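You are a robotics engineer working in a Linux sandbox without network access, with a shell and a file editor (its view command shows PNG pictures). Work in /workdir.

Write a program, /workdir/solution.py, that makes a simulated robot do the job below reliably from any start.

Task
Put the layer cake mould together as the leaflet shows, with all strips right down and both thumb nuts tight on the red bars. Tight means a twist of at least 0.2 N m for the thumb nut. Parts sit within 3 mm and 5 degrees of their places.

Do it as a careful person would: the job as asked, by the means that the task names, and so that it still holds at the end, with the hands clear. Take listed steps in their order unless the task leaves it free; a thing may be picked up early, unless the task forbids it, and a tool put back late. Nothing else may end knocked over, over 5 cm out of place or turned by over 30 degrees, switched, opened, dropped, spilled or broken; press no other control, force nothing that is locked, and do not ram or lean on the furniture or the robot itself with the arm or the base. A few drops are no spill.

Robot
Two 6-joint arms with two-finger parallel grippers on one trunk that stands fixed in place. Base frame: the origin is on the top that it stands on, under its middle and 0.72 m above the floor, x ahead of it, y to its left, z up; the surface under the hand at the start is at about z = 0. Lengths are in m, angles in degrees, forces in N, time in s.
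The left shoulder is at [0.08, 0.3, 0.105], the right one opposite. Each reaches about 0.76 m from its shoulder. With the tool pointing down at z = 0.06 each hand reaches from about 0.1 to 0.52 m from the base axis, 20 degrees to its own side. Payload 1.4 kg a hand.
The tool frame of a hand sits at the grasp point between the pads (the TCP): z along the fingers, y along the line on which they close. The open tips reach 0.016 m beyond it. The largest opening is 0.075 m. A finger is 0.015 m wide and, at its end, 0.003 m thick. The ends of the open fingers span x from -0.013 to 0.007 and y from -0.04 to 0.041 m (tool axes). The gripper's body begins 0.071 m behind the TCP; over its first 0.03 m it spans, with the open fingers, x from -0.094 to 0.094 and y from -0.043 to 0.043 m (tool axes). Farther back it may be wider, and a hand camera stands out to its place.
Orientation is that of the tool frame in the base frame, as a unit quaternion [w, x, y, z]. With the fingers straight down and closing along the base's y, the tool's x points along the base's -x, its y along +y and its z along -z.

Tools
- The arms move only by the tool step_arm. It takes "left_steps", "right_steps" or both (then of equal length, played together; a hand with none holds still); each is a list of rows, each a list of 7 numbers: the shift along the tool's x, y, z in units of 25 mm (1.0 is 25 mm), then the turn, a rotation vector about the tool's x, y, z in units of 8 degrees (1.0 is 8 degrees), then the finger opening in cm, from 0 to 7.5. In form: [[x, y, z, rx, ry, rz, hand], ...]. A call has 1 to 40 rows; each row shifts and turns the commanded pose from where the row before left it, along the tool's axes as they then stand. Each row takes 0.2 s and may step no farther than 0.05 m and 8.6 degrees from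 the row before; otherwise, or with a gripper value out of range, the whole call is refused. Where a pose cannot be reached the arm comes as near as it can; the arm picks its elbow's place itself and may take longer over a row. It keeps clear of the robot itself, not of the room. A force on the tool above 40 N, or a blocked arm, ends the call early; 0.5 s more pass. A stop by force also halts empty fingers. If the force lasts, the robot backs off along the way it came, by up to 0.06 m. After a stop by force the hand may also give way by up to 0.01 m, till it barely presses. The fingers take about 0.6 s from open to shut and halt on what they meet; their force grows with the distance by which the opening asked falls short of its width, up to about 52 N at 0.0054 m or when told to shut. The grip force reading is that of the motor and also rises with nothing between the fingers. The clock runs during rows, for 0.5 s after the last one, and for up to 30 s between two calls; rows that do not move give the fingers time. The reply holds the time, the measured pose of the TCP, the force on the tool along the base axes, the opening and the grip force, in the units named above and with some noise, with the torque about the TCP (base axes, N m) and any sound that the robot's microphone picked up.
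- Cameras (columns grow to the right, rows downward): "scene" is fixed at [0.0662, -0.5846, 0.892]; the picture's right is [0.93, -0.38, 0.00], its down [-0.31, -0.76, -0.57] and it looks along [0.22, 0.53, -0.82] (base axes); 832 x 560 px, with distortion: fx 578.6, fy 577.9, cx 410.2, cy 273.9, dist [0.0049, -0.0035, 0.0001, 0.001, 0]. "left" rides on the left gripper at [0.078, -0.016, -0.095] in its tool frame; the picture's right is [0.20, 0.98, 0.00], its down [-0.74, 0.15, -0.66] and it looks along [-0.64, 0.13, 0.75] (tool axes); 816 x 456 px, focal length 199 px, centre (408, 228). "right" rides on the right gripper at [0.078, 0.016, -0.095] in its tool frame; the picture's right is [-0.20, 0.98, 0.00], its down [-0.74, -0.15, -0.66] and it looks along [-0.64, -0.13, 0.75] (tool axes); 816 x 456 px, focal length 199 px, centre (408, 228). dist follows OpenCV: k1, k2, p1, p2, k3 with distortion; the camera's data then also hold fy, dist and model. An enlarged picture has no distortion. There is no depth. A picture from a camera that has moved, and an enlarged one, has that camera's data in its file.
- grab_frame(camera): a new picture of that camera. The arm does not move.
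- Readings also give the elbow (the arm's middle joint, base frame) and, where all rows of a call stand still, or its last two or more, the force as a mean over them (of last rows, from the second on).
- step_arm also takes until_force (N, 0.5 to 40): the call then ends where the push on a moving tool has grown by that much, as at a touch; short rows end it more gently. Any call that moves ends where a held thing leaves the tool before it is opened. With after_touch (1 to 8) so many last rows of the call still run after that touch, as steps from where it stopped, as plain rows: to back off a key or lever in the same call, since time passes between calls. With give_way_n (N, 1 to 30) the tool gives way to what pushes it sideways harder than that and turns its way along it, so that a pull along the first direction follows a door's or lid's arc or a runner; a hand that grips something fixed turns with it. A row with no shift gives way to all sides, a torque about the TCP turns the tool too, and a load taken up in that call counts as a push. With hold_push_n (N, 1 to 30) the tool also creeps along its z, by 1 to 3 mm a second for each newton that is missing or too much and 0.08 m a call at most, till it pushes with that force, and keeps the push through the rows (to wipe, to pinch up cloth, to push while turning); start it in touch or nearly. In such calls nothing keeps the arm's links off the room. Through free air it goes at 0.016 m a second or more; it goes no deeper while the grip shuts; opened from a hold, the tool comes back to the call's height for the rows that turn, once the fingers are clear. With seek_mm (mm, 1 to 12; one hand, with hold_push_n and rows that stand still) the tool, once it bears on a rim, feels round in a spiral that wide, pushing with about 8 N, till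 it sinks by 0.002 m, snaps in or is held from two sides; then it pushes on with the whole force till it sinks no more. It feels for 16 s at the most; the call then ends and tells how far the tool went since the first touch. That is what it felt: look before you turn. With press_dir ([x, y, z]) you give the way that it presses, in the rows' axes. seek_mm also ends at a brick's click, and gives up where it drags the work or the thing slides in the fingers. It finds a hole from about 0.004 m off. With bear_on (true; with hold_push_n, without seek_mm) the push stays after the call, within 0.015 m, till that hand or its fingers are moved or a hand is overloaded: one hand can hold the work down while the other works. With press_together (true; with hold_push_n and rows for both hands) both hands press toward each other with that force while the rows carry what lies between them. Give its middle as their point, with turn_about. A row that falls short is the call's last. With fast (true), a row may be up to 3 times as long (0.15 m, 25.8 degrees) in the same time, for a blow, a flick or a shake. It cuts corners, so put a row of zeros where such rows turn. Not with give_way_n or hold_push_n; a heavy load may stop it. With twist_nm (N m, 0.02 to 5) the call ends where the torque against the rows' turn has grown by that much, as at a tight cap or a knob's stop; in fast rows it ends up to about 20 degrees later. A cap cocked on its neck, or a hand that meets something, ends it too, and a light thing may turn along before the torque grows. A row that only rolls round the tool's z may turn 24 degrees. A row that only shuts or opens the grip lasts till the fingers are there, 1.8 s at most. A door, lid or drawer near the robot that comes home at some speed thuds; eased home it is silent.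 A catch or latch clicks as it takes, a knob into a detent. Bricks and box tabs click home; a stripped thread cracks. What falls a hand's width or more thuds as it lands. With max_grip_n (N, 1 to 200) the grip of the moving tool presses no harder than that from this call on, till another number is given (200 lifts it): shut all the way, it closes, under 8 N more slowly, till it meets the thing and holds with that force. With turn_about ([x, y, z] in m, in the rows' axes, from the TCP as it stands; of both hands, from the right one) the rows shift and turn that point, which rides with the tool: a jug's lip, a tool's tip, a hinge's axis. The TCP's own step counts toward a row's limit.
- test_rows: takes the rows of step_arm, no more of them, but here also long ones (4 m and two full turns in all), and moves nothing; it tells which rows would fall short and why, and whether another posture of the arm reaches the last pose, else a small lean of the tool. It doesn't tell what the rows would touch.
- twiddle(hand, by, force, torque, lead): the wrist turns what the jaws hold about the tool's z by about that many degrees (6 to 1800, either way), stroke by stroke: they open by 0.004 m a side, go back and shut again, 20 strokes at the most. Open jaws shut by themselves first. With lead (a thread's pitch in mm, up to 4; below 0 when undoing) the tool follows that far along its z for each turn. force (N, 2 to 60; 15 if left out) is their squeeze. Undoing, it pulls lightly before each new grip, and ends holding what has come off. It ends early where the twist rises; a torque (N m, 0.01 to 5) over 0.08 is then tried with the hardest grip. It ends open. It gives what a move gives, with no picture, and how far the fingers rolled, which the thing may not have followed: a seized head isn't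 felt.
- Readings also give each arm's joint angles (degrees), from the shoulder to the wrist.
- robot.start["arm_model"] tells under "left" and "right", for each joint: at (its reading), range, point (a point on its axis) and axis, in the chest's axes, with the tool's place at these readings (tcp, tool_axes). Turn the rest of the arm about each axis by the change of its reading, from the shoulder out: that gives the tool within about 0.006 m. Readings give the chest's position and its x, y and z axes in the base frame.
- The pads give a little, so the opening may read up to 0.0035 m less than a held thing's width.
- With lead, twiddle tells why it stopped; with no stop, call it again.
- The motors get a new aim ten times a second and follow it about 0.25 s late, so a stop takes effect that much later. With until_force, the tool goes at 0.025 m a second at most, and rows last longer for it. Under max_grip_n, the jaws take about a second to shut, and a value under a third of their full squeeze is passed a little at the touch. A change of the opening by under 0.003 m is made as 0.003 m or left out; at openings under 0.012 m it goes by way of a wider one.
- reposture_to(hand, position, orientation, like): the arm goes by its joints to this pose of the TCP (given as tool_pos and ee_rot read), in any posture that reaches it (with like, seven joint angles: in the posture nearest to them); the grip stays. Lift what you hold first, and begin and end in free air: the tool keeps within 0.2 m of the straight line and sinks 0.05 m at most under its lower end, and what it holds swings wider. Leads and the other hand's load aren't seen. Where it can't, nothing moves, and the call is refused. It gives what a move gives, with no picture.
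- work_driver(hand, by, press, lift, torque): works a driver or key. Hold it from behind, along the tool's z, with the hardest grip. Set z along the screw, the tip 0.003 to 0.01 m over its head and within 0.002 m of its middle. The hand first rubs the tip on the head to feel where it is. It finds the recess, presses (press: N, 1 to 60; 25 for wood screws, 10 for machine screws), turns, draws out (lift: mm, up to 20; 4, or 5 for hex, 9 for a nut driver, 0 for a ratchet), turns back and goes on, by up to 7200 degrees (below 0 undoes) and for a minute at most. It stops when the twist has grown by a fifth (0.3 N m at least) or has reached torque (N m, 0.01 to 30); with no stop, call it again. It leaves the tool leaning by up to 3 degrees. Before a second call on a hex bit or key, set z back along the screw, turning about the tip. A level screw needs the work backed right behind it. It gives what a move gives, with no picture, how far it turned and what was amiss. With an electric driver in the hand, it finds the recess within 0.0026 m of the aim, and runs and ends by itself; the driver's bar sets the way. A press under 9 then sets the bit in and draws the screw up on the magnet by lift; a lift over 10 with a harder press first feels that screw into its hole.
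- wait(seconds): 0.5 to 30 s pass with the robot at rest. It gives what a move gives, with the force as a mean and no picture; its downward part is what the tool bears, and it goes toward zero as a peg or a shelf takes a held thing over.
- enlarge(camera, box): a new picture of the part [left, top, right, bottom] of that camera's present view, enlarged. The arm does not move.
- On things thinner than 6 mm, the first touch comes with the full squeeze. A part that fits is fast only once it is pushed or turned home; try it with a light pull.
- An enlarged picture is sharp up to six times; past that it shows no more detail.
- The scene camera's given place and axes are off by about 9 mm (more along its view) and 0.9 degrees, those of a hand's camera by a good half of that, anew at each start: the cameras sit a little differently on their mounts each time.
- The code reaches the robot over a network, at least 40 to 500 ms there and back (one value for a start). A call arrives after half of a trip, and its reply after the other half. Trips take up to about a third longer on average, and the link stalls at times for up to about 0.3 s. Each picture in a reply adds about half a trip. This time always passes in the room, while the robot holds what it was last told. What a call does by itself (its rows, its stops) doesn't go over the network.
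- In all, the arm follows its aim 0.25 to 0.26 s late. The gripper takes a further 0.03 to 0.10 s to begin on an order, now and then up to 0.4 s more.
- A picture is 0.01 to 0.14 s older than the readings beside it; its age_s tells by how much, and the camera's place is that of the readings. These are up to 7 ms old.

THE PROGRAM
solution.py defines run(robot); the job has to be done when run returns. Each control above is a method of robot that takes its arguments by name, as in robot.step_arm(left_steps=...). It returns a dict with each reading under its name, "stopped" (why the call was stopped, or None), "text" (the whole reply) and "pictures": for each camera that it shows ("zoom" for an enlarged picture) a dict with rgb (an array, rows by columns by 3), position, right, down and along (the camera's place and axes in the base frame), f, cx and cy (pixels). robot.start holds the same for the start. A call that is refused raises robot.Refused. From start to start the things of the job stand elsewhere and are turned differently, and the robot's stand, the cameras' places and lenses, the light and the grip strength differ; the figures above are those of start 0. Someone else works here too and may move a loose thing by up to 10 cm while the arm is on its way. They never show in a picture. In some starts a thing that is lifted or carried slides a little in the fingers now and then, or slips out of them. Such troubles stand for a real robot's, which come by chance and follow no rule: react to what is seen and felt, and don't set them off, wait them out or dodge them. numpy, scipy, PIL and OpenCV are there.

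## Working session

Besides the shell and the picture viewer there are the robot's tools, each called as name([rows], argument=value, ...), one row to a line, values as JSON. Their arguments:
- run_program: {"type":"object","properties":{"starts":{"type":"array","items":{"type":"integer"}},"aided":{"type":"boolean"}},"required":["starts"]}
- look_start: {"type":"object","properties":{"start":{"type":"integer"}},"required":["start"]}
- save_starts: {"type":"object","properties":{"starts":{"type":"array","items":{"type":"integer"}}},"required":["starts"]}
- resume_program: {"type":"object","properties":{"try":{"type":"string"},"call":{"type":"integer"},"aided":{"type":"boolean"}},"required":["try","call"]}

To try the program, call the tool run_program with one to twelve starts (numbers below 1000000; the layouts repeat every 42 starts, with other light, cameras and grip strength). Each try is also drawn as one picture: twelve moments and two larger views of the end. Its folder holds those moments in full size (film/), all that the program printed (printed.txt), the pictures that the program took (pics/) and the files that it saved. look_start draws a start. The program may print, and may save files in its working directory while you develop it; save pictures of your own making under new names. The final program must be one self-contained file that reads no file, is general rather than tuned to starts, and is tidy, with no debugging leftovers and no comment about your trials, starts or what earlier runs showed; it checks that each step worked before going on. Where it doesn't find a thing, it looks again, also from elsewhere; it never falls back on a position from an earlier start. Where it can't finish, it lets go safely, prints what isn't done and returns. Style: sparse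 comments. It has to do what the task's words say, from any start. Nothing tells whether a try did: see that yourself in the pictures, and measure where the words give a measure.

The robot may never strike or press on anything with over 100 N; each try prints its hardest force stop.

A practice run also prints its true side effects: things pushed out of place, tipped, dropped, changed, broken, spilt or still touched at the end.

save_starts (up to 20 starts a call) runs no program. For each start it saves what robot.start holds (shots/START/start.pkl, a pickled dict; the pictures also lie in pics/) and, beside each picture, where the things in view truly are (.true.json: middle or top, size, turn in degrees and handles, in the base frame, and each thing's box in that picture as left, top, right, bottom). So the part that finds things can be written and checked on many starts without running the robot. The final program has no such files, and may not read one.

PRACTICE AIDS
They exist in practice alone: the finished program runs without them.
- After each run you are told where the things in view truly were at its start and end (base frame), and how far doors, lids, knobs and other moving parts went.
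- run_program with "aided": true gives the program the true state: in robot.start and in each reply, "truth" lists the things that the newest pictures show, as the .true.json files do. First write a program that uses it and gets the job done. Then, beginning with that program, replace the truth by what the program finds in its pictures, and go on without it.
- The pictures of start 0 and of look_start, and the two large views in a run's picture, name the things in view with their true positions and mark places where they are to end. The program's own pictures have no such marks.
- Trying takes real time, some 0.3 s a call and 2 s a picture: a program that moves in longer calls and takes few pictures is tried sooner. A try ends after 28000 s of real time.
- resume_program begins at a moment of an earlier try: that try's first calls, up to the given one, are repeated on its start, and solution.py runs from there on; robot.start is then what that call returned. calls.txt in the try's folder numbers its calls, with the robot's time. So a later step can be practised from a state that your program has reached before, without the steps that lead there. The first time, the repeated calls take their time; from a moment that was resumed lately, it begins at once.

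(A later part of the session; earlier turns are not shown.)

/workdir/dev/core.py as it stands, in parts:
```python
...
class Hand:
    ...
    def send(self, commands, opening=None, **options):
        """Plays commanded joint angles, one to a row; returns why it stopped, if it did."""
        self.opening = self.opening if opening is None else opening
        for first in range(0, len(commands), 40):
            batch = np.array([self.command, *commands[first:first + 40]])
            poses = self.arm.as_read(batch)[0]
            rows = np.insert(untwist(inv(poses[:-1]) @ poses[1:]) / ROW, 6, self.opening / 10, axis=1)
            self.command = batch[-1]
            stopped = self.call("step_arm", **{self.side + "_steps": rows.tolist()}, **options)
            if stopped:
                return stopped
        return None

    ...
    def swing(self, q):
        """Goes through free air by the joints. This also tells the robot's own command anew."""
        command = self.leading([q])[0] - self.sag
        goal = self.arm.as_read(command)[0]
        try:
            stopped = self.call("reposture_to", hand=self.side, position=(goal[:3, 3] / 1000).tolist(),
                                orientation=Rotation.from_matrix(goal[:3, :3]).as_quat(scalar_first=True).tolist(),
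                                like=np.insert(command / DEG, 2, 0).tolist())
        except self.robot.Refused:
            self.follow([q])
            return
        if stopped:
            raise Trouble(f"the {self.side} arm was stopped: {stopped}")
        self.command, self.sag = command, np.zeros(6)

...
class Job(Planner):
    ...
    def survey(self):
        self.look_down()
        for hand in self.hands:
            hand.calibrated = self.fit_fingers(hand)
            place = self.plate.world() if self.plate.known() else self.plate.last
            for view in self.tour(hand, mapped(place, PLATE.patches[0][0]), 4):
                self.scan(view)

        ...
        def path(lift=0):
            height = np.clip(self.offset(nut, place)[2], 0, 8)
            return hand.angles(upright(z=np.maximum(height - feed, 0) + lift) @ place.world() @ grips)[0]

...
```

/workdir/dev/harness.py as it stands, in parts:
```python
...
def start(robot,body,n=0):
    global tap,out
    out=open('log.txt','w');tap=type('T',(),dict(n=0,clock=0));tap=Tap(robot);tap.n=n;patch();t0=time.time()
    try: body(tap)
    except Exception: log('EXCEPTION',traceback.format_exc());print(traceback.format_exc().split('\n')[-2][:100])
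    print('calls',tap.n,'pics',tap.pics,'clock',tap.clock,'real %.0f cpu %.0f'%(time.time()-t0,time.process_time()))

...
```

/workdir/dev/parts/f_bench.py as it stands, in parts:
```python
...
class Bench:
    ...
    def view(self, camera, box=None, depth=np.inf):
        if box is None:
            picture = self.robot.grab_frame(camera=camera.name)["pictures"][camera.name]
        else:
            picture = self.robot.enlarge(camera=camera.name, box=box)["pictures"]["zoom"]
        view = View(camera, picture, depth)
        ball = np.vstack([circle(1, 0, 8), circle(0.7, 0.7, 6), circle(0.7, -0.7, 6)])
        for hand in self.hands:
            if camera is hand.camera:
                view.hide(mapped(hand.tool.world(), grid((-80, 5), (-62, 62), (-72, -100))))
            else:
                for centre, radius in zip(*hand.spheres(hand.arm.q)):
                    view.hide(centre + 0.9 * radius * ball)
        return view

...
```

```bash
cd /workdir/dev; cat /workdir/runs/055_start97/calls.txt | awk '{printf "%s:%s ", $1,$4} END{print ""}' | sed 's/step_arm/s/g; s/grab_frame/G/g; s/reposture_to/R/g; s/enlarge/E/g'; ls /workdir/runs/055_start97/pics | grep png | head -70 | tr '\n' ' '; cat parts/d_vision.py
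```

```text
1:s 2:R 3:s 4:s 5:R 6:s 7:G 8:G 9:E 10:R 11:s 12:R 13:s 14:G 15:R 16:s 17:G 18:R 19:s 20:G 21:R 22:s 23:G 24:G 25:E 26:R 27:s 28:R 29:s 30:G 31:R 32:s 33:G 34:R 35:s 36:G 37:R 38:s 39:G 40:R 41:s 42:G 43:s 44:G 45:s 46:s 47:s 48:s 49:R 50:s 51:R 52:s 53:G 54:G 55:E 56:s 57:s 58:s 59:G 60:E 61:s 62:s 63:G 64:E 65:s 66:s 67:s 68:G 69:E 70:s 71:R 72:s 73:R 74:s 75:G 76:s 77:G 78:s 79:s 80:s 81:s 82:R 83:s 84:R 85:s 86:G 87:G 88:E 89:s 90:s 91:G 92:E 93:s 94:s 95:G 96:E 97:s 98:s 99:s 100:G 101:E 102:R 103:s 104:s 105:R 106:s 107:G 108:s 109:G 110:s 111:s 112:s 113:s 114:R 115:s 116:R 117:s 118:G 119:G 120:E 121:s 122:s 123:s 124:G 125:E 126:s 127:s 128:G 129:E 130:s 131:s 132:s 133:G 134:E 135:R 136:s 137:s 138:R 139:s 140:G 141:s 142:G 143:s 144:s 145:s 146:s 147:R 148:s 149:R 150:s 151:G 152:G 153:E 154:s 155:G 156:E 157:s 158:s 159:G 160:E 161:s 162:s 163:s 164:G 165:E 166:s 167:R 168:s 169:R 170:s 171:G 
000_left.png 000_right.png 000_scene.png 008_scene.png 009_left.png 010_zoom.png 016_left.png 020_left.png 024_left.png 028_left.png 029_right.png 030_zoom.png 037_right.png 041_right.png 045_right.png 049_right.png 053_right.png 055_right.png 067_left.png 068_right.png 069_zoom.png 074_right.png 075_zoom.png 080_right.png 081_zoom.png 086_right.png 087_zoom.png 094_left.png 097_left.png 107_right.png 108_left.png 109_zoom.png 113_left.png 114_zoom.png 118_left.png 119_zoom.png 124_left.png 125_zoom.png 132_left.png 134_left.png 144_right.png 145_left.png 147_zoom.png 152_left.png 153_zoom.png 156_left.png 157_zoom.png 162_left.png 163_zoom.png 170_left.png 172_left.png 182_right.png 183_left.png 184_zoom.png 186_left.png 187_zoom.png 191_left.png 192_zoom.png 196_left.png 197_zoom.png 204_scene.png # Vision

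def camera_pose(picture):
    axes = np.array([picture["right"], picture["down"], picture["along"]]).T
    return pose(1000 * np.array(picture["position"]), rotation(rotvec(axes)))


def log_colours(rgb):
    logs = np.log(cv2.GaussianBlur(rgb.astype(np.float32), (0, 0), 0.7) + 6)
    return logs[..., 0] - logs[..., 1], logs[..., 2] - logs[..., 1], logs.mean(2)


def table_tone(rgb):
    """The colour of the blue table top, by which a camera's cast is taken out."""
    red, blue, light = log_colours(rgb)
    tone, least = np.array([-0.25, 0.13, np.log(110)]), 0.1
    for _ in range(3):
        table = (blue - red > least) & (blue > -0.05) & (light > np.log(45))
        if table.mean() > 0.02:
            tone = np.array([np.median(channel[table]) for channel in (red, blue, light)])
            least = tone[1] - tone[0] - 0.1
    return tone


class Camera(Frame):
    def __init__(self, belief, name, picture, value, sigmas, parent=None):
        super().__init__(belief, value, sigmas, parent)
        self.name, self.nominal, self.tone = name, value, table_tone(picture["rgb"])
        self.f, self.size = picture["f"], np.array(picture["rgb"].shape[1::-1])

    def box_around(self, points):
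        """The part of the picture to enlarge so that it shows these points of the world."""
        local = mapped(inv(self.world()), points)
        pixels = np.clip(local[:, :2] / np.maximum(local[:, 2:], 1) * self.f + self.size / 2, 0, self.size)
        half = np.clip(0.55 * (np.ptp(pixels, axis=0) / self.size).max(), 1 / 8, 1 / 2.5) * self.size
        middle = np.clip((pixels.min(0) + pixels.max(0)) / 2, half, self.size - half)
        return np.rint([*(middle - half), *(middle + half)]).astype(int).tolist()


class View:
    """A picture without distortion, with a colour label for each pixel. Nothing beyond depth is masked."""

    def __init__(self, camera, picture, depth):
        self.camera, self.f, self.depth = camera, float(picture["f"]), depth
        self.centre = np.array([picture["cx"], picture["cy"]]) - 0.5
        rgb = np.ascontiguousarray(picture["rgb"])
        if "dist" in picture:
            lens, ideal = (np.c_[np.diag([self.f, fy, 0])[:, :2], [*self.centre, 1]]
                           for fy in (picture["fy"], self.f))
            rgb = cv2.undistort(rgb, lens, np.array(picture["dist"], float), None, ideal)
        self.image = rgb.astype(np.float32)
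        self.size = np.array(rgb.shape[1::-1])
        self.hidden = np.zeros(rgb.shape[:2], np.uint8)
        red, blue, light = (channel - tone for channel, tone in zip(log_colours(rgb), camera.tone))
        red, blue = red - 0.27, blue + 0.14
        rules = {RED: (red > 0.55) & (blue > -1.2 * red),
                 GREEN: (red < -0.22) & (blue < -0.25),
                 BRASS: (red > 0) & (blue < -1.3),
                 WOOD: (red > 0.05) & (blue < -0.4),
                 DARK: (light < -1.5) | ((light < -0.62) & (blue - red < 0.2)
                                         & (abs(red) < 0.25) & (blue > -0.4)),
                 TABLE: (blue - red > 0.17) & (blue > -0.08),
                 PALE: (abs(red) < 0.2) & (blue > -0.35) & (blue < 0.15)}
        self.label = np.select(list(rules.values()), list(rules), OTHER).astype(np.uint8)

    def pixels(self, points):
        return points[..., :2] / np.maximum(points[..., 2:], 1e-3) * self.f + self.centre

    def lookup(self, layer, pixels, outside):
        index = np.rint(np.clip(pixels, -1, self.size)).astype(int) + 1
        return np.pad(layer, 1, constant_values=outside)[index[..., 1], index[..., 0]]

    def hide(self, points):
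        """Masks the convex hull of these points of the world."""
        local = mapped(inv(self.camera.world()), points)
        local = local[norm(local, axis=1) < self.depth]
        if len(local) and local[:, 2].min() > 5:
            hull = cv2.convexHull(np.rint(self.pixels(local)).astype(np.int32))
            for layer, mark in ((self.hidden, 1), (self.label, OTHER)):
                cv2.fillConvexPoly(layer, hull, mark)
                cv2.polylines(layer, [hull], True, mark, 1 + round(self.f / 70))

    def without(self, bodies):
        """A copy in which these bodies are masked."""
        view = copy(self)
        view.hidden, view.label = self.hidden.copy(), self.label.copy()
        for body in bodies:
            view.hide(mapped(body.world(), body.shape.points))
        return view

    def likeness(self, shape, poses):
        """How well the colours fit the shape at each of these poses; 2 is perfect."""
        local = inv(self.camera.world()) @ poses
        return sum(worth[self.lookup(self.label, self.pixels(mapped(local, points)), OTHER)].mean(-1)
                   for points, worth in shape.patches)

    def best_match(self, shape, start, cov, rng):
        """The likeliest twist of the pose start within cov, by the cross-entropy method."""
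        mean, least, prior = np.zeros(6), 0.002 * cov, inv(cov + 1e-12 * np.eye(6))
        for _ in range(9):
            trials = rng.multivariate_normal(mean, cov, 500, method="eigh")
            scores = self.likeness(shape, start @ twist(trials))
            scores -= 0.004 * (trials @ prior * trials).sum(1)
            best = trials[np.argsort(-scores)[:40]]
            cov = (best - mean).T @ (best - mean) / len(best) + least
            mean = best.mean(0)
        return mean

    def candidates(self, shape, rng, level=0):
        """The best poses for a shape anywhere on this level, with their likeness."""
        rows, columns = np.nonzero(np.isin(self.label, shape.colours))
        eye = self.camera.world()
        rays = np.c_[(np.c_[columns, rows] - self.centre) / self.f, 1 + 0 * rows] @ eye[:3, :3].T
        x, y, _ = (eye[:3, 3] + rays * (level + shape.height - eye[2, 3]) / np.minimum(rays[:, 2:], -1e-6)).T
        near = (x > 50) & (x < 750) & (abs(y) < 650)
        cells = np.unique(np.rint(np.c_[x, y][near] / 5), axis=0) * 5
        if not len(cells):
            return []
        x, y = cells[rng.integers(len(cells), size=min(6000, 30 * len(cells)))].T
        poses = upright(x, y, level, rng.uniform(-np.pi, np.pi, len(x)))
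        scores, found = self.likeness(shape, poses), []
        while len(found) < 5 and scores.max() > 0.3:
            start = poses[scores.argmax()]
            scores[norm(poses[:, :3, 3] - start[:3, 3], axis=1) < 30] = 0
            cov = np.diag(spread(15, 15, 0, 0, 0, 15) ** 2)
            best = start @ twist(self.best_match(shape, start, cov, rng))
            found.append((self.likeness(shape, best), best))
        return sorted(found, key=lambda pair: -pair[0])


def occluded(eye, points, solids):
    hidden = np.zeros(len(points), bool)
    for shape, place in solids:
        local = mapped(inv(place), np.vstack([eye, points]))
        rays = (local[1:] - local[0])[:, None] + 1e-9
        faces = (shape.boxes + [[0.05], [-0.05]] - local[0]).swapaxes(0, 1)[:, None] / rays
        enter, leave = faces.min(0).max(2), faces.max(0).min(2)
        hidden |= ((enter < leave) & (enter < 1) & (leave > 0)).any(1)
    return hidden


class Outline:
    """The edge points of a body that a view should show, and the edges found near them."""

    def __init__(self, view, body, solids):
        self.view, self.body = view, body
        T = body.seen_from(view.camera)
        points, tangents = body.shape.edges_from(inv(T)[:3, 3])
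        local = mapped(T, points)
        pixels = view.pixels(local)
        shown = (view.lookup(view.hidden, pixels, 1) == 0) & (local[:, 2] > 20)
        shown &= ((pixels > 3) & (pixels < view.size - 4)).all(1)
        shown &= norm(np.cross(local, tangents @ T[:3, :3].T), axis=1) > 0.12 * norm(local, axis=1)
        shown[shown] = ~occluded(view.camera.world()[:3, 3], mapped(body.world(), points[shown]), solids)
        self.points, self.tangents = points[shown], tangents[shown]
        self.jacobian = body.jacobian_from(view.camera)

    def search(self, reach):
        view, T = self.view, self.body.seen_from(self.view.camera)
        self.pixels = view.pixels(mapped(T, self.points))
        along = view.pixels(mapped(T, self.points + 0.1 * self.tangents)) - self.pixels
        along = (along / norm(along, axis=1, keepdims=True))[:, None]
        self.normals = along[..., ::-1] * (-1, 1)
        steps = np.arange(-np.ceil(reach) - 2, np.ceil(reach) + 2.1, 0.5)
        line = self.pixels[:, None] + steps[:, None] * self.normals
        profile = sum(cv2.remap(view.image, (line + side * along).astype(np.float32), None,
                                cv2.INTER_LINEAR, borderMode=cv2.BORDER_REPLICATE)
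                      for side in (-1.2, 0, 1.2)) / 3
        slope = norm(profile[:, 3:] - profile[:, :-3], axis=2)
        light = norm(profile[:, 4:-1] + profile[:, 1:-4], axis=2) / 2
        before, peak, after = slope[:, :-2], slope[:, 1:-1], slope[:, 2:]
        bend = np.minimum(before - 2 * peak + after, -1e-6)
        self.offsets = steps[2:-3] + 0.25 + 0.25 * np.clip((before - after) / bend, -1, 1)
        self.strength = (peak > before) * (peak >= after) * np.clip((peak - 5) / (0.3 * light + 15), 0, 1)
        spots = self.pixels[:, None] + self.offsets[..., None] * self.normals
        sides = view.lookup(view.label, np.array([spots - 2 * self.normals, spots + 2 * self.normals]), OTHER)
        self.strength *= np.where(np.isin(sides, self.body.shape.colours).any(0), 1, 0.15)
        self.strength *= view.lookup(view.hidden, spots, 1) == 0

    def pull(self, sigma):
        """Information matrix and gradient for the body's pose; also weighs each point."""
        T = self.body.seen_from(self.view.camera)
        local, normals = mapped(T, self.points), self.normals[:, 0]
        gaps = self.offsets - ((self.view.pixels(local) - self.pixels) * normals).sum(1)[:, None]
        shares = self.strength * np.exp(-0.5 * (gaps / sigma) ** 2)
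        total = shares.sum(1) + 1e-9
        self.weights = total / (total + 0.12)
        slopes = np.c_[normals, -(normals * local[:, :2]).sum(1) / local[:, 2]]
        slopes = slopes * self.view.f / local[:, 2:] @ T[:3, :3]
        J = np.c_[slopes, np.cross(self.points, slopes)]
        weighted = J.T * self.weights / (3 * sigma ** 2)
        information, gradient = weighted @ J, weighted @ ((shares * gaps).sum(1) / total)
        damping = np.eye(6) + information * spread(0.12, 0.12, 0.12, 0.05, 0.05, 0.03) ** 2
        return solve(damping, information), solve(damping, gradient)


class Fit:
    """How well edges were met, and how unlikely the change was that it took (chi squared)."""

    def __init__(self, outlines, surprise):
        self.outlines, self.surprise = outlines, surprise

    def support(self, body, parts=()):
        """The share of the edges that were met, lengthwise or crosswise, whichever is less."""
        views = {}
        for outline in self.outlines:
            if outline.body in (body, *parts):
                runs = outline.tangents @ outline.body.seen_from(body)[:3, :3].T
                views.setdefault(outline.view, []).append(np.c_[outline.weights, abs(runs[:, :2]) < 0.8])
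        tables = [np.vstack(rows) for rows in views.values()]
        shares = [min(rows[across > 0, 0].mean() for across in rows.T[1:] if across.sum() >= 7) for rows in tables]
        return np.average(shares, weights=list(map(len, tables))) if tables else 0.0


def fit_edges(views, bodies, solids, blur):
    """Updates the belief so that the bodies' edges meet the views'; blur is the doubt in pixels."""
    belief, finest = bodies[0].belief, 0.7
    prior, errors = belief.save(), np.zeros(len(belief.cov))
    sigmas = np.geomspace(blur, finest, max(2, int(np.log(blur / finest) / 0.4) + 2))
    for level, sigma in enumerate(sigmas):
        if level in (0, len(sigmas) - 2):
            places = [(body.shape, body.world()) for body in solids]
            outlines = [Outline(view, body, places) for view in views for body in bodies]
            outlines = [outline for outline in outlines if len(outline.points) >= 15]
        for outline in outlines:
            outline.search(2.5 * sigma)
        for _ in range(4):
            information, gradient = np.zeros_like(belief.cov), np.zeros_like(errors)
            for outline in outlines:
                own_information, own_gradient = outline.pull(sigma)
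                information += outline.jacobian.T @ own_information @ outline.jacobian
                gradient += outline.jacobian.T @ own_gradient
            cov = solve(np.eye(len(errors)) + prior[0] @ information, prior[0])
            errors += 1.3 * (cov @ (gradient + information @ errors) - errors)
            belief.restore(prior)
            belief.shift(errors)
    belief.cov = (cov + cov.T) / 2
    return Fit(outlines, abs(errors @ gradient))
```

```bash
cd /workdir/dev; cat harness.py; cat sum.sh; cat build.sh; cat final.py
```

```text
"""development wrapper: logs, overlays, snapshots"""
import sys,time,pickle,os,traceback,glob,builtins
sys.path.insert(0,'/workdir/dev')
import numpy as np,cv2,core
from core import *
np.set_printoptions(precision=2,suppress=True,linewidth=200)
NAMES={'base plate':'mould base plate','long strip':'long mould strip','cross strip':'cross mould strip'}
U=np.repeat([1,DEG],3)
class Tap:
    def __init__(s,robot):
        s.r=robot;s.start=robot.start;s.Refused=robot.Refused;s.n=0;s.truth=robot.start.get('truth');s.clock=0;s.pics=0;s.last=None;s.seen={}
        s.watch(s.truth)
    def watch(s,truth):
        for t in truth or ():
            if 'mould strip' in t['name']: continue
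            c=np.array(t['centre'])*1e3;old=s.seen.setdefault(t['name'],[])
            if not any(norm(c-o)<3 for o in old):
                if c[2]<15 or t['name'] not in('thumb nut','clamp bar'):
                    if len(old)>=(2 if t['name'] in('thumb nut','clamp bar') else 1): log('TRUTH moved',t['name'],c,t['yaw'],t['tilt'],'was',old[-1] if len(old)==1 else old)
                    old.append(c)
    def __getattr__(s,name):
        f=getattr(s.r,name)
        def call(**k):
            try: r=f(**k)
            except s.Refused as e: log('REFUSED',name,e);raise
            s.n+=1;s.clock=r.get('clock',s.clock);s.last=r
            if r.get('pictures'): s.pics+=1
            if r.get('truth') and r.get('pictures'): s.truth=r['truth'];s.watch(s.truth)
            extra=[l for l in r['text'].split('\n') if l.strip() and not l.startswith(('clock','left_','right_','chest','left joints allow','right joints allow','stopped'))]
            if name not in('grab_frame','enlarge') and (extra or r['stopped']): log('TEXT',name,r['stopped'],extra)
            return r
        return call
tap=None;out=None;job=None
def log(*a): print(f'[{tap.n:4d} {tap.clock:6.1f}]',*a,file=out,flush=True)
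def overlay(view,outlines,tag):
    im=cv2.resize(view.image.astype(np.uint8)[:,:,::-1],None,fx=1.5,fy=1.5,interpolation=cv2.INTER_CUBIC)
    for o in outlines:
        if not o.body.known() or o.view is not view: continue
        uv=view.pixels(mapped(o.body.seen_from(view.camera),o.points))
        for p,k in zip(uv,o.weights): cv2.circle(im,tuple(np.clip(np.rint(((p+.5)*1.5-.5)*4),-1e5,1e5).astype(int).tolist()),3,(0,255,255) if k>.4 else (255,0,255),-1,cv2.LINE_AA,2)
    cs,_=cv2.findContours(view.hidden,cv2.RETR_LIST,cv2.CHAIN_APPROX_SIMPLE);cv2.drawContours(im,[(c*1.5).astype(np.int32) for c in cs],-1,(255,128,0),1)
    cv2.imwrite(f'o{tap.n:04d}_{tag}.jpg',im,[1,80])
def truth_of(body):
    if not tap.truth: return None
    c=mapped(body.world(),np.array([[0,0,body.shape.boxes[:,1,2].max()/2]]))[0]
    ts=[t for t in tap.truth if t['name']==NAMES.get(body.shape.name,body.shape.name)]
    return min(ts,key=lambda t:norm(np.array(t['centre'])*1e3-c)) if ts else None
def patch():
    fe=core.fit_edges
    def fit_edges(view,bodies,solids,blur):
        r=fe(view,bodies,solids,blur);fit_edges.last=(view,r,blur);fit_edges.n+=1;return r
    fit_edges.n=0
    core.fit_edges=fit_edges
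    cf=Bench.confirm
    def confirm(self,view,body,*a,**k):
        W=body.value;b=self.blur(view,body);ok=cf(self,view,body,*a,**k);_,r,blur=fit_edges.last
        log('  confirm' if ok else '  CONFIRM-NOT',view.camera.name,body.shape.name,'blur %.1f'%b,'sup %.2f chi %.0f'%(r.support(body,self.parts_on(body)),r.surprise),'moved',untwist(inv(W)@body.value)/U,' '.join('%s%.2f/%d'%(o.body.shape.name[0],r.support(o.body),len(o.points)) for o in r.outlines))
        if not ok or not isinstance(body.parent,Frame): overlay(view,r.outlines,body.shape.name.replace(' ','')[:9])
        return ok
    Bench.confirm=confirm
    def wrap(cls,name,after=None,before=None):
        f=getattr(cls,name)
        def g(self,*a,**k):
            if before: before(self,*a,**k)
            r=f(self,*a,**k)
            if after: after(self,r,*a,**k)
            return r
        setattr(cls,name,g)
    wrap(Bench,'fit_fingers',lambda j,ok,h:log('fingers',h.side,ok,untwist(h.camera.value@inv(h.camera.nominal))/U))
    tr=Bench.track
    def track(self,views,part,*a):
        W=part.value;n0=fit_edges.n;ok=tr(self,views,part,*a);wide=fit_edges.n-n0>1
        sv=self.belief.save();r=fe(views,[part],self.bodies(),0.8)
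        log(('  TRACK-WIDE' if wide else '  track')+('' if ok else ' NOT'),part.shape.name,'moved',untwist(inv(W)@part.value)/U,' '.join('%.2f/%d'%(Fit([o],0).support(part),len(o.points)) for o in r.outlines))
        for i,v in enumerate(views): overlay(v,r.outlines,'track%d'%i)
        self.belief.restore(sv);return ok
    Bench.track=track
    wrap(Hand,'swing',lambda h,r,q:log('  swing',h.side,q/DEG,'miss',(q-h.arm.q)/DEG,'sag',h.sag/DEG))
    wrap(Hand,'follow',lambda h,r,p,*a,**k:log('  follow',h.side,'miss',(p[-1]-h.arm.q)/DEG,untwist(inv(h.poses(p[-1]))@h.tool.world())/U,'F',h.force,'gap %.1f'%h.gap))
    wrap(Hand,'settle',lambda h,r,g,*a,**k:log('  settle',h.side,h.miss(h.straight(g)[-1])/U))
    wrap(Hand,'grip',lambda h,r,o,*a,**k:log('  grip',h.side,o,'gap %.1f'%h.gap,tap.last.get(h.side+'_grip_force')))
    wrap(Job,'plan',lambda j,r,p,*a,**k:log('plan',sname(p.shape),'%.2f'%r.cost,*((r.hand.side,'lean %.0f'%(np.arcsin(min(1,np.hypot(*r.grip[:2,2])))/DEG),r.grip[:3,3]) if r.hand else ()),'to',*((r.place.base and r.place.base.shape.name,r.place.value[:3,3]) if r.place else ())))
    wrap(Job,'meeting',lambda j,r,*a:log('plan meeting',r[0]/DEG,r[1][:3,3]))
    guessed=[]
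    def located(j,r,views,part,*a):
        rows=sorted(guessed,key=lambda r:-r[0]);guessed.clear()
        rows[1:]=[r for r in rows[1:] if r[1]!=rows[0][1] or norm(r[4]-rows[0][4])>3 or r[0]<rows[0][0]-.1]
        log('  guesses',' | '.join('%.2f %s %s chi%.0f %s t%.0f'%(*r[:4],r[4].round(),r[5]) for r in rows[:2]))
        if not part.known(): return log('located NOT',part.shape.name)
        t=truth_of(part);W=part.world()@part.shape.side
        log('located',sname(part.shape),part.parent and part.parent.shape.name,mapped(W,np.array([[0,0,part.shape.proper.height/2]]))[0],'tilt %.0f'%(np.arccos(np.clip(W[2,2],-1,1))/DEG),'truth',t and (t['centre'],t['tilt']))
        sv=j.belief.save();f=fe(views,[part],j.bodies(),.8);overlay(views[0],f.outlines,'located');j.belief.restore(sv)
    wrap(Job,'locate',located)
    wrap(Job,'stroke',lambda j,r,*a:log('plan stroke',r[0].side,len(r[1]),'lean %.0f'%(np.arcsin(np.hypot(*r[1][0,:2,2]))/DEG)))
    wrap(Job,'survey',lambda j,r:report(j))
    for n in('install','screw','recover','hand_over'): wrap(Job,n,None,lambda j,*a,n=n:snapshot(j,n,a))
    vw=Bench.view
    def view(self,camera,box=None,depth=np.inf):
        r=vw(self,camera,box,depth)
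        for h in self.hands:
            if h.camera is camera:
                p=next(iter(tap.last['pictures'].values()))
                e=untwist(inv(h.arm.as_read(h.arm.q)[0])@camera_pose(p)@inv(camera.nominal))/U
                if box is None and norm(e[3:])>.5: log('LATE',e)
        return r
    Bench.view=view
    def note(self,tag,hand,part,place=None):
        if tag=='guess':
            W=hand.world()@hand.shape.side
            return guessed.append((place,sname(hand.shape)+('@' if hand.parent else ''),"+".join("%.2f/%d"%(Fit([o],0).support(hand),len(o.points)) for o in part.outlines),part.surprise,mapped(W,np.array([[0,0,hand.shape.proper.height/2]]))[0],np.arccos(np.clip(W[2,2],-1,1))/DEG))
        t=truth_of(part) if tag!='lowered' else None
        log(tag,part.shape.name,'off',self.offset(part,place)/U,'F',hand.force,'gap %.1f'%hand.gap,*(('truth',t['centre'],t['yaw'],t['tilt'],t['foot_top_z']) if t else ()))
    Job.note=note
    wrap(Job,'watch',lambda j,r,*a:j.watcher or log('NO WATCHER'))
    def pr(*a): log('PRINT',*a)
    core.print=pr
def sname(o): return next(k for k,v in vars(core).items() if v is o)
class SP(pickle.Pickler):
    def persistent_id(s,o):
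        if isinstance(o,Tap): return 'tap'
        if isinstance(o,Shape) and o.name!='finger': return sname(o)
class SU(pickle.Unpickler):
    def persistent_load(s,n):
        return tap if n=='tap' else getattr(core,n,None) or next(v for v in vars(core).values() if isinstance(v,Shape) and v.name==n and v.proper is v)
def snapshot(job,tag='',args=()):
    job.snap=args
    with open(f'state{tap.n:04d}.pkl','wb') as f: SP(f).dump(job)
    log('SNAPSHOT',tag)
def load(path): return SU(open(path,'rb')).load()
def report(job):
    for b in job.loose:
        if b.known():
            W=b.world();t=truth_of(b);log('at',b.shape.name,W[:3,3],'yaw %.1f'%(np.arctan2(W[1,0],W[0,0])/DEG),'truth',t and (t['centre'],t['yaw']))
        else: log('UNKNOWN',b.shape.name)
    for h in job.hands: log(h.side,'offsets',h.arm.value/DEG,'base',untwist(inv(h.arm.stand)@h.arm.parent.value)/U,'mount',untwist(h.camera.value@inv(h.camera.nominal))/U)
def start(robot,body,n=0):
    global tap,out
    out=open('log.txt','w');tap=type('T',(),dict(n=0,clock=0));tap=Tap(robot);tap.n=n;patch();t0=time.time()
    try: body(tap)
    except Exception: log('EXCEPTION',traceback.format_exc());print(traceback.format_exc().split('\n')[-2][:100])
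    print('calls',tap.n,'pics',tap.pics,'clock',tap.clock,'real %.0f cpu %.0f'%(time.time()-t0,time.process_time()))

def inject(drops,side=(3,8)):
    """drops: {shape: pick number}; emulates a slip on the way up"""
    import re
    rng=np.random.default_rng(int(re.findall(r'start(\d+)',os.getcwd())[0]))
    pk=Job.pick;count={}
    def pick(job,hand,part,grip):
        pk(job,hand,part,grip)
        count[part.shape]=count.get(part.shape,0)+1
        if drops.get(part.shape)==count[part.shape]:
            hand.follow(job.column(hand,hand.arm.q,rng.uniform(120,150)),25)
            hand.follow(hand.straight(hand.tool.world()@upright(rng.normal()*2,rng.choice((-1,1))*rng.uniform(*side))),10)
            hand.grip(hand.gap+9);hand.grip(0)
            raise Trouble('injected slip')
    Job.pick=pick
#!/bin/sh
# usage: sum.sh NNN  -> unusual events of each run
for d in /workdir/runs/$1_start*; do echo "== $d $(tail -1 $d/printed.txt)"; grep -E "PRINT|TEXT|LATE|WATCHER|TRUTH|UNKNOWN|EXC|REFUSED|Error|Trouble" $d/log.txt | grep -v "torque grew" | cut -c1-${2:-170} | head -${3:-14}; done
#!/bin/sh
cd /workdir/dev; cat parts/*.py > core.py
import re
s=open('/workdir/dev/core.py').read()
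s=s.replace('''    def note(self, *arguments):
        pass

''','')
s=re.sub(r'(?m)^ *self\.note\(.*\)\n','',s)
assert 'note(' not in s
open('/workdir/solution.py','w').write(s.rstrip()+'\n')
print(len(s.split('\n')),max(map(len,s.split('\n'))))
```

```bash
cd /workdir; cat > solution.py <<'E'
import sys; sys.path.insert(0,'/workdir/dev')
import harness as H, core
def body(robot):
    job=core.Job(robot); job.survey()
def run(robot): H.start(robot,body)
E
grep -n "class Trouble" -A3 dev/core.py; cat dev/parts/b_shapes.py
```

```text
22:class Trouble(Exception):
23-    """A step did not work."""
24-
25-
# Shapes

class Shape:
    """Edges to fit, boxes that hide and block, and patches whose colours tell the thing."""

    def __init__(self, name, height, *colours):
        self.name, self.height, self.colours = name, height, colours
        self.points, self.tangents = np.zeros((2, 0, 3))
        self.boxes = np.zeros((0, 2, 3))
        self.rods, self.patches, self.obstacles = [], [], []
        self.proper, self.side = self, np.eye(4)

    def edge(self, a, b, step=3.0):
        a, run = np.array(a, float), np.subtract(b, a)
        count = max(1, round(norm(run) / step))
        shares = np.arange(1, count + 1)[:, None] / (count + 1)
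        self.points = np.vstack([self.points, a + shares * run])
        self.tangents = np.vstack([self.tangents, np.tile(run / norm(run), (count, 1))])

    def rim(self, x0, x1, y0, y1, z, end_step=3.0):
        for x, y in ((x0, y0), (x1, y1)):
            self.edge((x0, y, z), (x1, y, z))
            self.edge((x, y0, z), (x, y1, z), end_step)

    def ring(self, radius, z, count):
        self.points = np.vstack([self.points, circle(radius, z, count)])
        self.tangents = np.vstack([self.tangents, np.cross((0, 0, 1), circle(1, 0, count))])

    def box(self, x0, x1, y0, y1, z0, z1):
        self.boxes = np.concatenate([self.boxes, [[(x0, y0, z0), (x1, y1, z1)]]])

    def bounds(self):
        """The boxes to keep clear of."""
        return self.obstacles or [(self.boxes[:, 0].min(0), self.boxes[:, 1].max(0))]

    def patch(self, points, worth):
        self.patches.append((points, np.array([worth.get(c, 0.0) for c in range(OTHER + 1)])))

    def on_table(self, inside, around, others=None, ground=(TABLE,)):
        self.patch(inside, {**dict.fromkeys(ground, -2), **dict.fromkeys(self.colours, 1), **(others or {})})
        self.patch(around, {**dict.fromkeys(ground, 1), **dict.fromkeys(self.colours, -2)})

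    def rolled(self, degrees, middle, x, y, height):
        """The shape as it lies when it has fallen over, with its height middle over the origin."""
        shape = Shape(self.name, height, *self.colours)
        side = pose((0, 0, height / 2), rotation((degrees * DEG, 0, 0))) @ upright(z=-middle)
        shape.points, shape.tangents = mapped(side, self.points), self.tangents @ side[:3, :3].T
        shape.boxes, shape.proper, shape.side = np.sort(mapped(side, self.boxes), axis=1), self, side
        shape.on_table(np.vstack([border(x - 3, y - 3, height - 2), border(x / 2, y / 3, height - 2)]),
                       border(x + 8, y + 8, 0.6 * height, 16), ground=(TABLE, WOOD, BRASS))
        return shape

    def edges_from(self, eye):
        """All edge points and tangents, with the outlines of the rods as seen from eye."""
        points, tangents = [self.points], [self.tangents]
        for x, radius, z0, z1 in self.rods:
            dx, dy = eye[0] - x, eye[1]
            if np.hypot(dx, dy) > 2 * radius:
                opening = np.arccos(radius / np.hypot(dx, dy))
                for angle in np.arctan2(dy, dx) + np.array([opening, -opening]):
                    points.append(grid(x + radius * np.cos(angle), radius * np.sin(angle),
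                                       np.arange(z0, z1, 2)))
                    tangents.append(0 * points[-1] + (0, 0, 1))
        return np.vstack(points), np.vstack(tangents)


GROOVES, NOTCHES, STUDS = (-67.5, -22.5, 22.5, 67.5), (-56, 0, 56), (-88, 88)
LONG_SLOTS, CROSS_SLOTS = (-60, -20, 20, 60), (-40, 0, 40)
SLOT_FLOOR, RACK_TOP, GROOVE_FLOOR, DECK, STUD_TOP = 9, 21, 9, 13, 77


def plate_shape():
    shape = Shape("base plate", DECK, PALE)
    shape.rim(-115, 115, -90, 90, DECK)
    shape.box(-115, 115, -90, 90, 3, DECK)
    for y in GROOVES:
        shape.rim(-104.5, 104.5, y - 4.3, y + 4.3, DECK, 1.5)
    for x in STUDS:
        shape.rods.append((x, 4, DECK + 3, STUD_TOP - 3))
        shape.box(x - 2.7, x + 2.7, -2.7, 2.7, DECK, STUD_TOP)
    shape.obstacles = [shape.boxes[0], *(shape.boxes[1:] + [[-3], [3]])]
    shape.on_table(np.vstack([border(110, 85, DECK), border(60, 45, DECK, 6)]),
                   border(123, 98, 7, 16), {WOOD: -2})
    return shape


def rack_shape(name, x, y, strips, strangers):
    shape = Shape(name, RACK_TOP, WOOD, BRASS)
    shape.rim(-x, x, -y, y, RACK_TOP)
    shape.box(-x, x, -y, y, 0, RACK_TOP)
    for corner in grid((-x, x), (-y, y)):
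        shape.edge((*corner, 2), (*corner, RACK_TOP))
    shape.on_table(np.vstack([border(x - 5, y - 5, RACK_TOP), border(x / 2, y / 2, RACK_TOP, 6)]),
                   border(x + 10, y + 10, 10, 16), {strips: 0.7, strangers: -2})
    return shape


def long_strip_shape():
    shape = Shape("long strip", 44, PALE)
    shape.box(-102, 102, -2.5, 2.5, 0, 24)
    for a, b in np.reshape([-102, *np.add.outer(NOTCHES, (-3, 3)).flat, 102], (-1, 2)):
        shape.box(a, b, -2.5, 2.5, 24, 42)
        shape.box(a + 2, b - 2, -2.5, 2.5, 42, 44)
        for x, y in ((a, -2.5), (b, 2.5)):
            shape.edge((a + 2, y, 44), (b - 2, y, 44))
            shape.edge((x, -2.5, 42), (x, 2.5, 42), 1.5)
        for x, y in grid((a, b), (-2.5, 2.5)):
            shape.edge((x, y, 0 if abs(x) == 102 else 24), (x, y, 42), 2)
    for y in (-2.5, 2.5):
        shape.edge((-102, y, 0), (102, y, 0))
    return shape


def cross_strip_shape():
    shape = Shape("cross strip", 40, GREEN)
    shape.box(-83, 83, -2.5, 2.5, 20, 40)
    shape.rim(-83, 83, -2.5, 2.5, 40, 1)
    for a, b in np.reshape([-83, *np.add.outer(GROOVES, (-3, 3)).flat, 83], (-1, 2)):
        shape.box(a, b, -2.5, 2.5, 0, 20)
        for y in (-2.5, 2.5):
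            shape.edge((a + 2, y, 0), (b - 2, y, 0))
        for x, y in grid((a, b), (-2.5, 2.5)):
            shape.edge((x, y, 2), (x, y, 40 if abs(x) == 83 else 20), 2)
    return shape


def bar_shape():
    shape = Shape("clamp bar", 16, RED)
    shape.rim(-80, 80, -11, 11, 16, 1.5)
    for z in (6, 16):
        shape.ring(4.6, z, 20)
    shape.box(-80, 80, -11, 11, 6, 16)
    for side in (-1, 1):
        foot = *sorted((side * 70.5, side * 80)), -11, 11, 0
        shape.box(*foot, 6)
        shape.rim(*foot, 2)
        shape.edge((-70, side * 11, 6), (70, side * 11, 6))
    for corner in grid((-80, 80), (-11, 11)):
        shape.edge((*corner, 0), (*corner, 16), 2)
    shape.on_table(border(77, 8, 13), border(88, 19, 10))
    return shape


def nut_shape():
    shape = Shape("thumb nut", 16, BRASS, WOOD)
    shape.ring(14.5, 15.5, 48)
    shape.ring(4.1, 16, 24)
    shape.ring(14.5, 5, 48)
    shape.ring(8.8, 0, 24)
    shape.ring(4.1, 0, 24)
    shape.rods.append((0, 14.7, 6, 15))
    for x, y in ((10, 10), (13.4, 5), (5, 13.4)):
        shape.box(-x, x, -y, y, 5, 15.4)
    shape.box(-6, 6, -6, 6, 0, 5)
    shape.on_table(np.vstack([circle(12, 13, 16), circle(12, 8, 8)]), circle(24, 10, 24))
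    return shape


def leaflet_shape():
    """Its origin is the middle of its front foot, and it leans back along x."""
    shape = Shape("leaflet", 0, PALE)
    for z in range(0, 260, 20):
        shape.box(z / 2, 193, -210, 210, z, z + 25)
    shape.obstacles = list(shape.boxes)
    for z in (5, 260):
        shape.edge((z / 2, -210, z), (z / 2, 210, z))
    sheet = grid(0, np.linspace(-200, 200, 16), (8, 40, 120, 250))
    sheet[:, 0] = sheet[:, 2] / 2
    shape.on_table(sheet, np.vstack([grid((-10, -25), np.linspace(-200, 200, 16), 0),
                                     grid((10, 40, 70), (-260, -230, 230, 260), 0)]))
    return shape


def finger_shape(side):
    shape = Shape("finger", 0, DARK)
    corners = FINGER * (1, side, 1)
    for a, b, step in ((0, 1, 4), (1, 2, 3), (3, 4, 1), (4, 5, 3), (5, 6, 3)):
        shape.edge(corners[a], corners[b], step)
    return shape


def finger_skin():
    """Points all over a finger, so close that no stud fits between them."""
    z, share = grid(range(-58, 0, 7), np.linspace(0, 1, 8)).T
    back = np.interp(z, (-60, -37, 13), (-55, -51.5, -7))
    thickness = np.interp(z, (-60, -39, -12.6, 14.5), (24.7, 18.5, 7.4, 2.5))
    return np.vstack([np.c_[back + share * (6 - back), thickness, z], np.c_[back, share * thickness, z][::2],
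                      grid(range(-92, -54, 7), range(0, 29, 7), -49), finger_shape(1).points[::2], FINGER, HEEL])


# A finger's corners in the tool frame, with y counted outward from its pad.
FINGER = np.array([(-51.5, 2.2, -36.8), (-6.9, -0.4, 13), (4, 0.2, 15.5), (6, -0.2, 13.6),
                   (6, 2.5, 14.5), (5.9, 7.4, -12.6), (5.9, 18.5, -39), (4.7, 24.7, -60),
                   (6.3, 2.9, -53.5), (2, 26, -67), (-55, 3, -60), (-50, 22, -60)])
HEEL = grid((-92, -20), (0, 28), (-49, -70))
SKIN = finger_skin()
PLATE, BAR, NUT, LEAFLET = plate_shape(), bar_shape(), nut_shape(), leaflet_shape()
LONG, CROSS = long_strip_shape(), cross_strip_shape()
LONG_RACK = rack_shape("long strip holder", 113, 77, PALE, GREEN)
CROSS_RACK = rack_shape("cross strip holder", 94, 57, GREEN, PALE)
FLAT_LONG, FLAT_CROSS = LONG.rolled(90, 22, 102, 22, 5), CROSS.rolled(90, 20, 83, 20, 5)
TIPPED_BAR, UPTURNED_BAR = BAR.rolled(90, 11, 80, 5, 22), BAR.rolled(180, 8, 80, 11, 16)
TIPPED_NUT, UPTURNED_NUT = NUT.rolled(90, 8, 12, 8, 30), NUT.rolled(180, 8, 12, 12, 16)
# How a part may lie when it has fallen, and on what level.
FALLS = {LONG: ((FLAT_LONG, 0), (FLAT_LONG, RACK_TOP)), CROSS: ((FLAT_CROSS, 0), (FLAT_CROSS, RACK_TOP)),
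         BAR: ((BAR, 0), (TIPPED_BAR, 0), (UPTURNED_BAR, 0)), NUT: ((NUT, 0), (TIPPED_NUT, 0), (UPTURNED_NUT, 0))}
```

run_program(starts=[97], aided=true)

```text
start 97: the program ran to its end; ended at 64 s after 39 calls; force stops 0; side effects: none; picture: runs/056_start97/film.png
truly, at the start (base frame, m): mould base plate middle [0.266, -0.099, 0.039], turned 169.0 degrees; long mould strip middle [0.177, 0.182, 0.031], turned -96.0 degrees; long mould strip middle [0.217, 0.177, 0.031], turned -96.0 degrees; long mould strip middle [0.256, 0.173, 0.031], turned -96.0 degrees; long mould strip middle [0.296, 0.168, 0.031], turned -96.0 degrees; cross mould strip middle [0.19, -0.346, 0.029], turned -108.0 degrees; cross mould strip middle [0.228, -0.359, 0.029], turned -108.0 degrees; cross mould strip middle [0.266, -0.371, 0.029], turned -108.0 degrees; clamp bar middle [0.376, -0.333, 0.008], turned -99.0 degrees; clamp bar middle [0.47, -0.261, 0.008], turned 99.0 degrees; thumb nut middle [0.492, -0.056, 0.008], turned -62.0 degrees; thumb nut middle [0.473, 0.19, 0.008], turned 10.0 degrees; cross strip holder middle [0.228, -0.359, 0.011], turned -108.0 degrees; long strip holder middle [0.237, 0.175, 0.011], turned -96.0 degrees; leaflet middle [0.644, -0.051, 0.133], turned -92.0 degrees; sieve middle [0.67, -0.54, 0.046], turned -100.0 degrees
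truly, at the end (base frame, m): mould base plate middle [0.266, -0.099, 0.039], turned 169.0 degrees; long mould strip middle [0.177, 0.182, 0.031], turned -96.0 degrees; long mould strip middle [0.217, 0.177, 0.031], turned -96.0 degrees; long mould strip middle [0.256, 0.173, 0.031], turned -96.0 degrees; long mould strip middle [0.296, 0.168, 0.031], turned -96.0 degrees; cross mould strip middle [0.19, -0.346, 0.029], turned -108.0 degrees; cross mould strip middle [0.228, -0.359, 0.029], turned -108.0 degrees; cross mould strip middle [0.266, -0.371, 0.029], turned -108.0 degrees; clamp bar middle [0.376, -0.333, 0.008], turned -99.0 degrees; clamp bar middle [0.47, -0.261, 0.008], turned 99.0 degrees; thumb nut middle [0.492, -0.056, 0.008], turned -62.0 degrees; thumb nut middle [0.473, 0.19, 0.008], turned 10.0 degrees; long strip holder middle [0.237, 0.175, 0.011], turned -96.0 degrees; leaflet middle [0.644, -0.051, 0.133], turned -92.0 degrees
calls 39 pics 13 clock 63.5 real 72 cpu 24
```

```bash
cd /workdir; grep -vE "follow|swing" runs/056_start97/log.txt | cut -c1-190; ls runs/056_start97/*.jpg | tr '\n' ' '
```

```text
[   7    9.2]   confirm scene clamp bar blur 12.5 sup 0.82 chi 8 moved [-17.45 -16.89   0.01  -0.     0.04  -1.19] c0.82/245
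[   7    9.2]   confirm scene clamp bar blur 8.9 sup 0.84 chi 5 moved [-1.99 -1.17  0.03  0.   -0.02 -0.25] c0.84/246
[   9    9.2] fingers left True [ 2.55 -4.39 -2.21  0.03 -0.14  0.14]
[  14   18.8]   CONFIRM-NOT left clamp bar blur 23.3 sup 0.04 chi 3 moved [ 0.  0.  0.  0. -0.  0.] c0.04/245
[  14   18.8]   CONFIRM-NOT left clamp bar blur 22.5 sup 0.04 chi 3 moved [0. 0. 0. 0. 0. 0.] c0.04/148
[  14   18.8]   confirm left thumb nut blur 17.6 sup 0.77 chi 1 moved [-14.56 -15.99  -0.01  -0.01  -0.02  44.28] t0.77/118
[  14   18.8]   confirm left thumb nut blur 12.7 sup 0.62 chi 3 moved [-12.44   0.57   0.     0.01  -0.01   0.95] t0.62/68
[  17   25.1]   confirm left thumb nut blur 1.7 sup 0.82 chi 11 moved [ 0.27 -4.18 -0.   -0.01 -0.01  2.15] t0.82/122
[  17   25.1]   confirm left clamp bar blur 8.0 sup 0.62 chi 41 moved [17.45 27.76  0.06  0.01  0.11  0.44] c0.62/247
[  17   25.1]   CONFIRM-NOT left clamp bar blur 11.5 sup 0.47 chi 46 moved [-0.  0.  0.  0.  0.  0.] c0.47/247
[  17   25.1]   confirm left thumb nut blur 4.3 sup 0.79 chi 0 moved [-4.26 -1.31  0.    0.   -0.01  0.47] t0.79/117
[  20   31.0]   confirm left clamp bar blur 2.0 sup 0.78 chi 62 moved [12.18 19.93 -0.03 -0.01 -0.03  4.12] c0.78/238
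[  20   31.0]   confirm left thumb nut blur 1.0 sup 0.77 chi 27 moved [-2.35  4.49  0.1  -0.01 -0.   -0.35] t0.77/110
[  20   31.0]   confirm left base plate blur 12.5 sup 0.79 chi 50 moved [-5.53 -5.37 -0.06  0.04 -0.05  1.03] b0.79/965
[  20   31.0]   confirm left clamp bar blur 7.5 sup 0.82 chi 3 moved [ 0.86  0.86  0.05 -0.   -0.01  0.22] c0.82/244
[  23   37.6]   confirm left base plate blur 4.2 sup 0.82 chi 8 moved [-0.49 -0.26 -0.01  0.03  0.02 -0.24] b0.82/627
[  23   37.6]   confirm left thumb nut blur 0.5 sup 0.87 chi 0 moved [-0.03 -0.07 -0.01  0.   -0.   -0.03] t0.87/111
[  23   37.6]   confirm left thumb nut blur 0.7 sup 0.86 chi 2 moved [ 1.92 -0.45 -0.02  0.   -0.    0.1 ] t0.86/109
[  23   37.6]   confirm left long strip holder blur 8.4 sup 0.80 chi 9 moved [-2.4   1.43  0.08  0.02 -0.01  1.01] l0.65/238 l0.88/216 l0.85/243 l0.78/260 l0.75/260
[  25   37.6] fingers right True [-4.79 -5.4   4.94 -0.4  -0.07  0.32]
[  30   47.4]   confirm right base plate blur 33.7 sup 0.69 chi 19 moved [ 1.14  0.1   0.   -0.01  0.01  0.18] b0.69/986
[  30   47.4]   confirm right clamp bar blur 1.2 sup 0.84 chi 1 moved [ 0.3  -0.04 -0.01  0.01 -0.01 -0.03] c0.84/179
[  30   47.4]   confirm right thumb nut blur 0.3 sup 0.78 chi 1 moved [-0.01  0.04 -0.04 -0.   -0.   -0.01] t0.78/113
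[  30   47.4]   confirm right thumb nut blur 0.3 sup 0.70 chi 1 moved [ 0.1  -0.08 -0.02 -0.   -0.    0.25] t0.70/100
[  33   53.0]   confirm right base plate blur 3.3 sup 0.79 chi 4 moved [-0.04  0.03 -0.01 -0.01  0.01 -0.02] b0.79/998
[  33   53.0]   confirm right clamp bar blur 0.3 sup 0.77 chi 0 moved [ 0.18  0.07 -0.01  0.01  0.    0.04] c0.77/238
[  33   53.0]   confirm right thumb nut blur 0.3 sup 0.84 chi 1 moved [-0.04  0.11 -0.01  0.   -0.    0.01] t0.84/110
[  36   58.3]   confirm right base plate blur 6.4 sup 0.77 chi 18 moved [ 3.27  0.57 -0.    0.    0.02  0.48] b0.77/969
[  36   58.3]   confirm right long strip holder blur 0.3 sup 0.62 chi 6 moved [ 0.    0.23  0.07 -0.03 -0.02  0.04] l0.50/183 l0.65/228 l0.62/227 l0.54/227 l0.54/227
[  36   58.3]   confirm right clamp bar blur 1.2 sup 0.78 chi 1 moved [ 0.28  0.06 -0.03  0.01  0.   -0.04] c0.78/184
[  36   58.3]   confirm right thumb nut blur 0.2 sup 0.75 chi 0 moved [-0.    0.1   0.    0.   -0.    0.01] t0.75/119
[  39   63.5]   confirm right base plate blur 1.7 sup 0.83 chi 1 moved [-0.06  0.06 -0.    0.    0.01 -0.02] b0.83/984
[  39   63.5]   confirm right long strip holder blur 0.2 sup 0.67 chi 0 moved [ 0.02 -0.07 -0.01 -0.    0.01 -0.02] l0.43/98 l0.68/193 l0.65/183 l0.70/169 l0.71/169
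[  39   63.5]   confirm right thumb nut blur 0.4 sup 0.84 chi 1 moved [ 0.03 -0.11 -0.03  0.01 -0.01  0.  ] t0.84/114
[  39   63.5]   confirm right thumb nut blur 0.3 sup 0.81 chi 4 moved [ 0.04 -0.33  0.    0.    0.   15.26] t0.81/111
[  39   63.5] at base plate [ 256.68 -112.36   -0.09] yaw -13.6 truth ([0.266, -0.099, 0.039], 169.0)
[  39   63.5] at long strip holder [237.   162.02   0.13] yaw 81.5 truth ([0.237, 0.175, 0.011], -96.0)
[  39   63.5] UNKNOWN cross strip holder
[  39   63.5] at clamp bar [ 453.4  -282.3     0.03] yaw -83.1 truth ([0.47, -0.261, 0.008], 99.0)
[  39   63.5] at clamp bar [ 357.35 -347.98    0.07] yaw 79.2 truth ([0.376, -0.333, 0.008], -99.0)
[  39   63.5] at thumb nut [483.97 -78.5   -0.05] yaw -20.0 truth ([0.492, -0.056, 0.008], -62.0)
[  39   63.5] at thumb nut [474.02 167.58  -0.09] yaw -1.2 truth ([0.473, 0.19, 0.008], 10.0)
[  39   63.5] at leaflet [545.59 -86.17   0.  ] yaw -27.4 truth ([0.644, -0.051, 0.133], -92.0)
[  39   63.5] left offsets [ 2.75  1.19  1.31 -0.38  2.22  0.44  0.   -0.12 -0.26  2.76 -0.    0.  ] base [10.77 -6.42  1.09  0.53 -1.89 -0.02] mount [ 2.3  -4.47 -2.13  0.12 -0.24  0.22]
[  39   63.5] right offsets [-1.57  0.71  0.16  0.87  1.08 -0.74  0.    0.1  -0.01  0.09  0.    0.  ] base [-12.19  -3.61  -3.73   0.25  -1.27   0.  ] mount [-5.07 -5.41  5.03 -0.42 -0.12  0
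runs/056_start97/o0007_clampbar.jpg runs/056_start97/o0014_clampbar.jpg runs/056_start97/o0014_thumbnut.jpg runs/056_start97/o0017_clampbar.jpg runs/056_start97/o0017_thumbnut.jpg runs/056_start97/o0020_baseplate.jpg runs/056_start97/o0020_clampbar.jpg runs/056_start97/o0020_thumbnut.jpg runs/056_start97/o0023_baseplate.jpg runs/056_start97/o0023_longstrip.jpg runs/056_start97/o0023_thumbnut.jpg runs/056_start97/o0030_baseplate.jpg runs/056_start97/o0030_clampbar.jpg runs/056_start97/o0030_thumbnut.jpg runs/056_start97/o0033_baseplate.jpg runs/056_start97/o0033_clampbar.jpg runs/056_start97/o0033_thumbnut.jpg runs/056_start97/o0036_baseplate.jpg runs/056_start97/o0036_clampbar.jpg runs/056_start97/o0036_longstrip.jpg runs/056_start97/o0036_thumbnut.jpg runs/056_start97/o0039_baseplate.jpg runs/056_start97/o0039_longstrip.jpg runs/056_start97/o0039_thumbnut.jpg 
```

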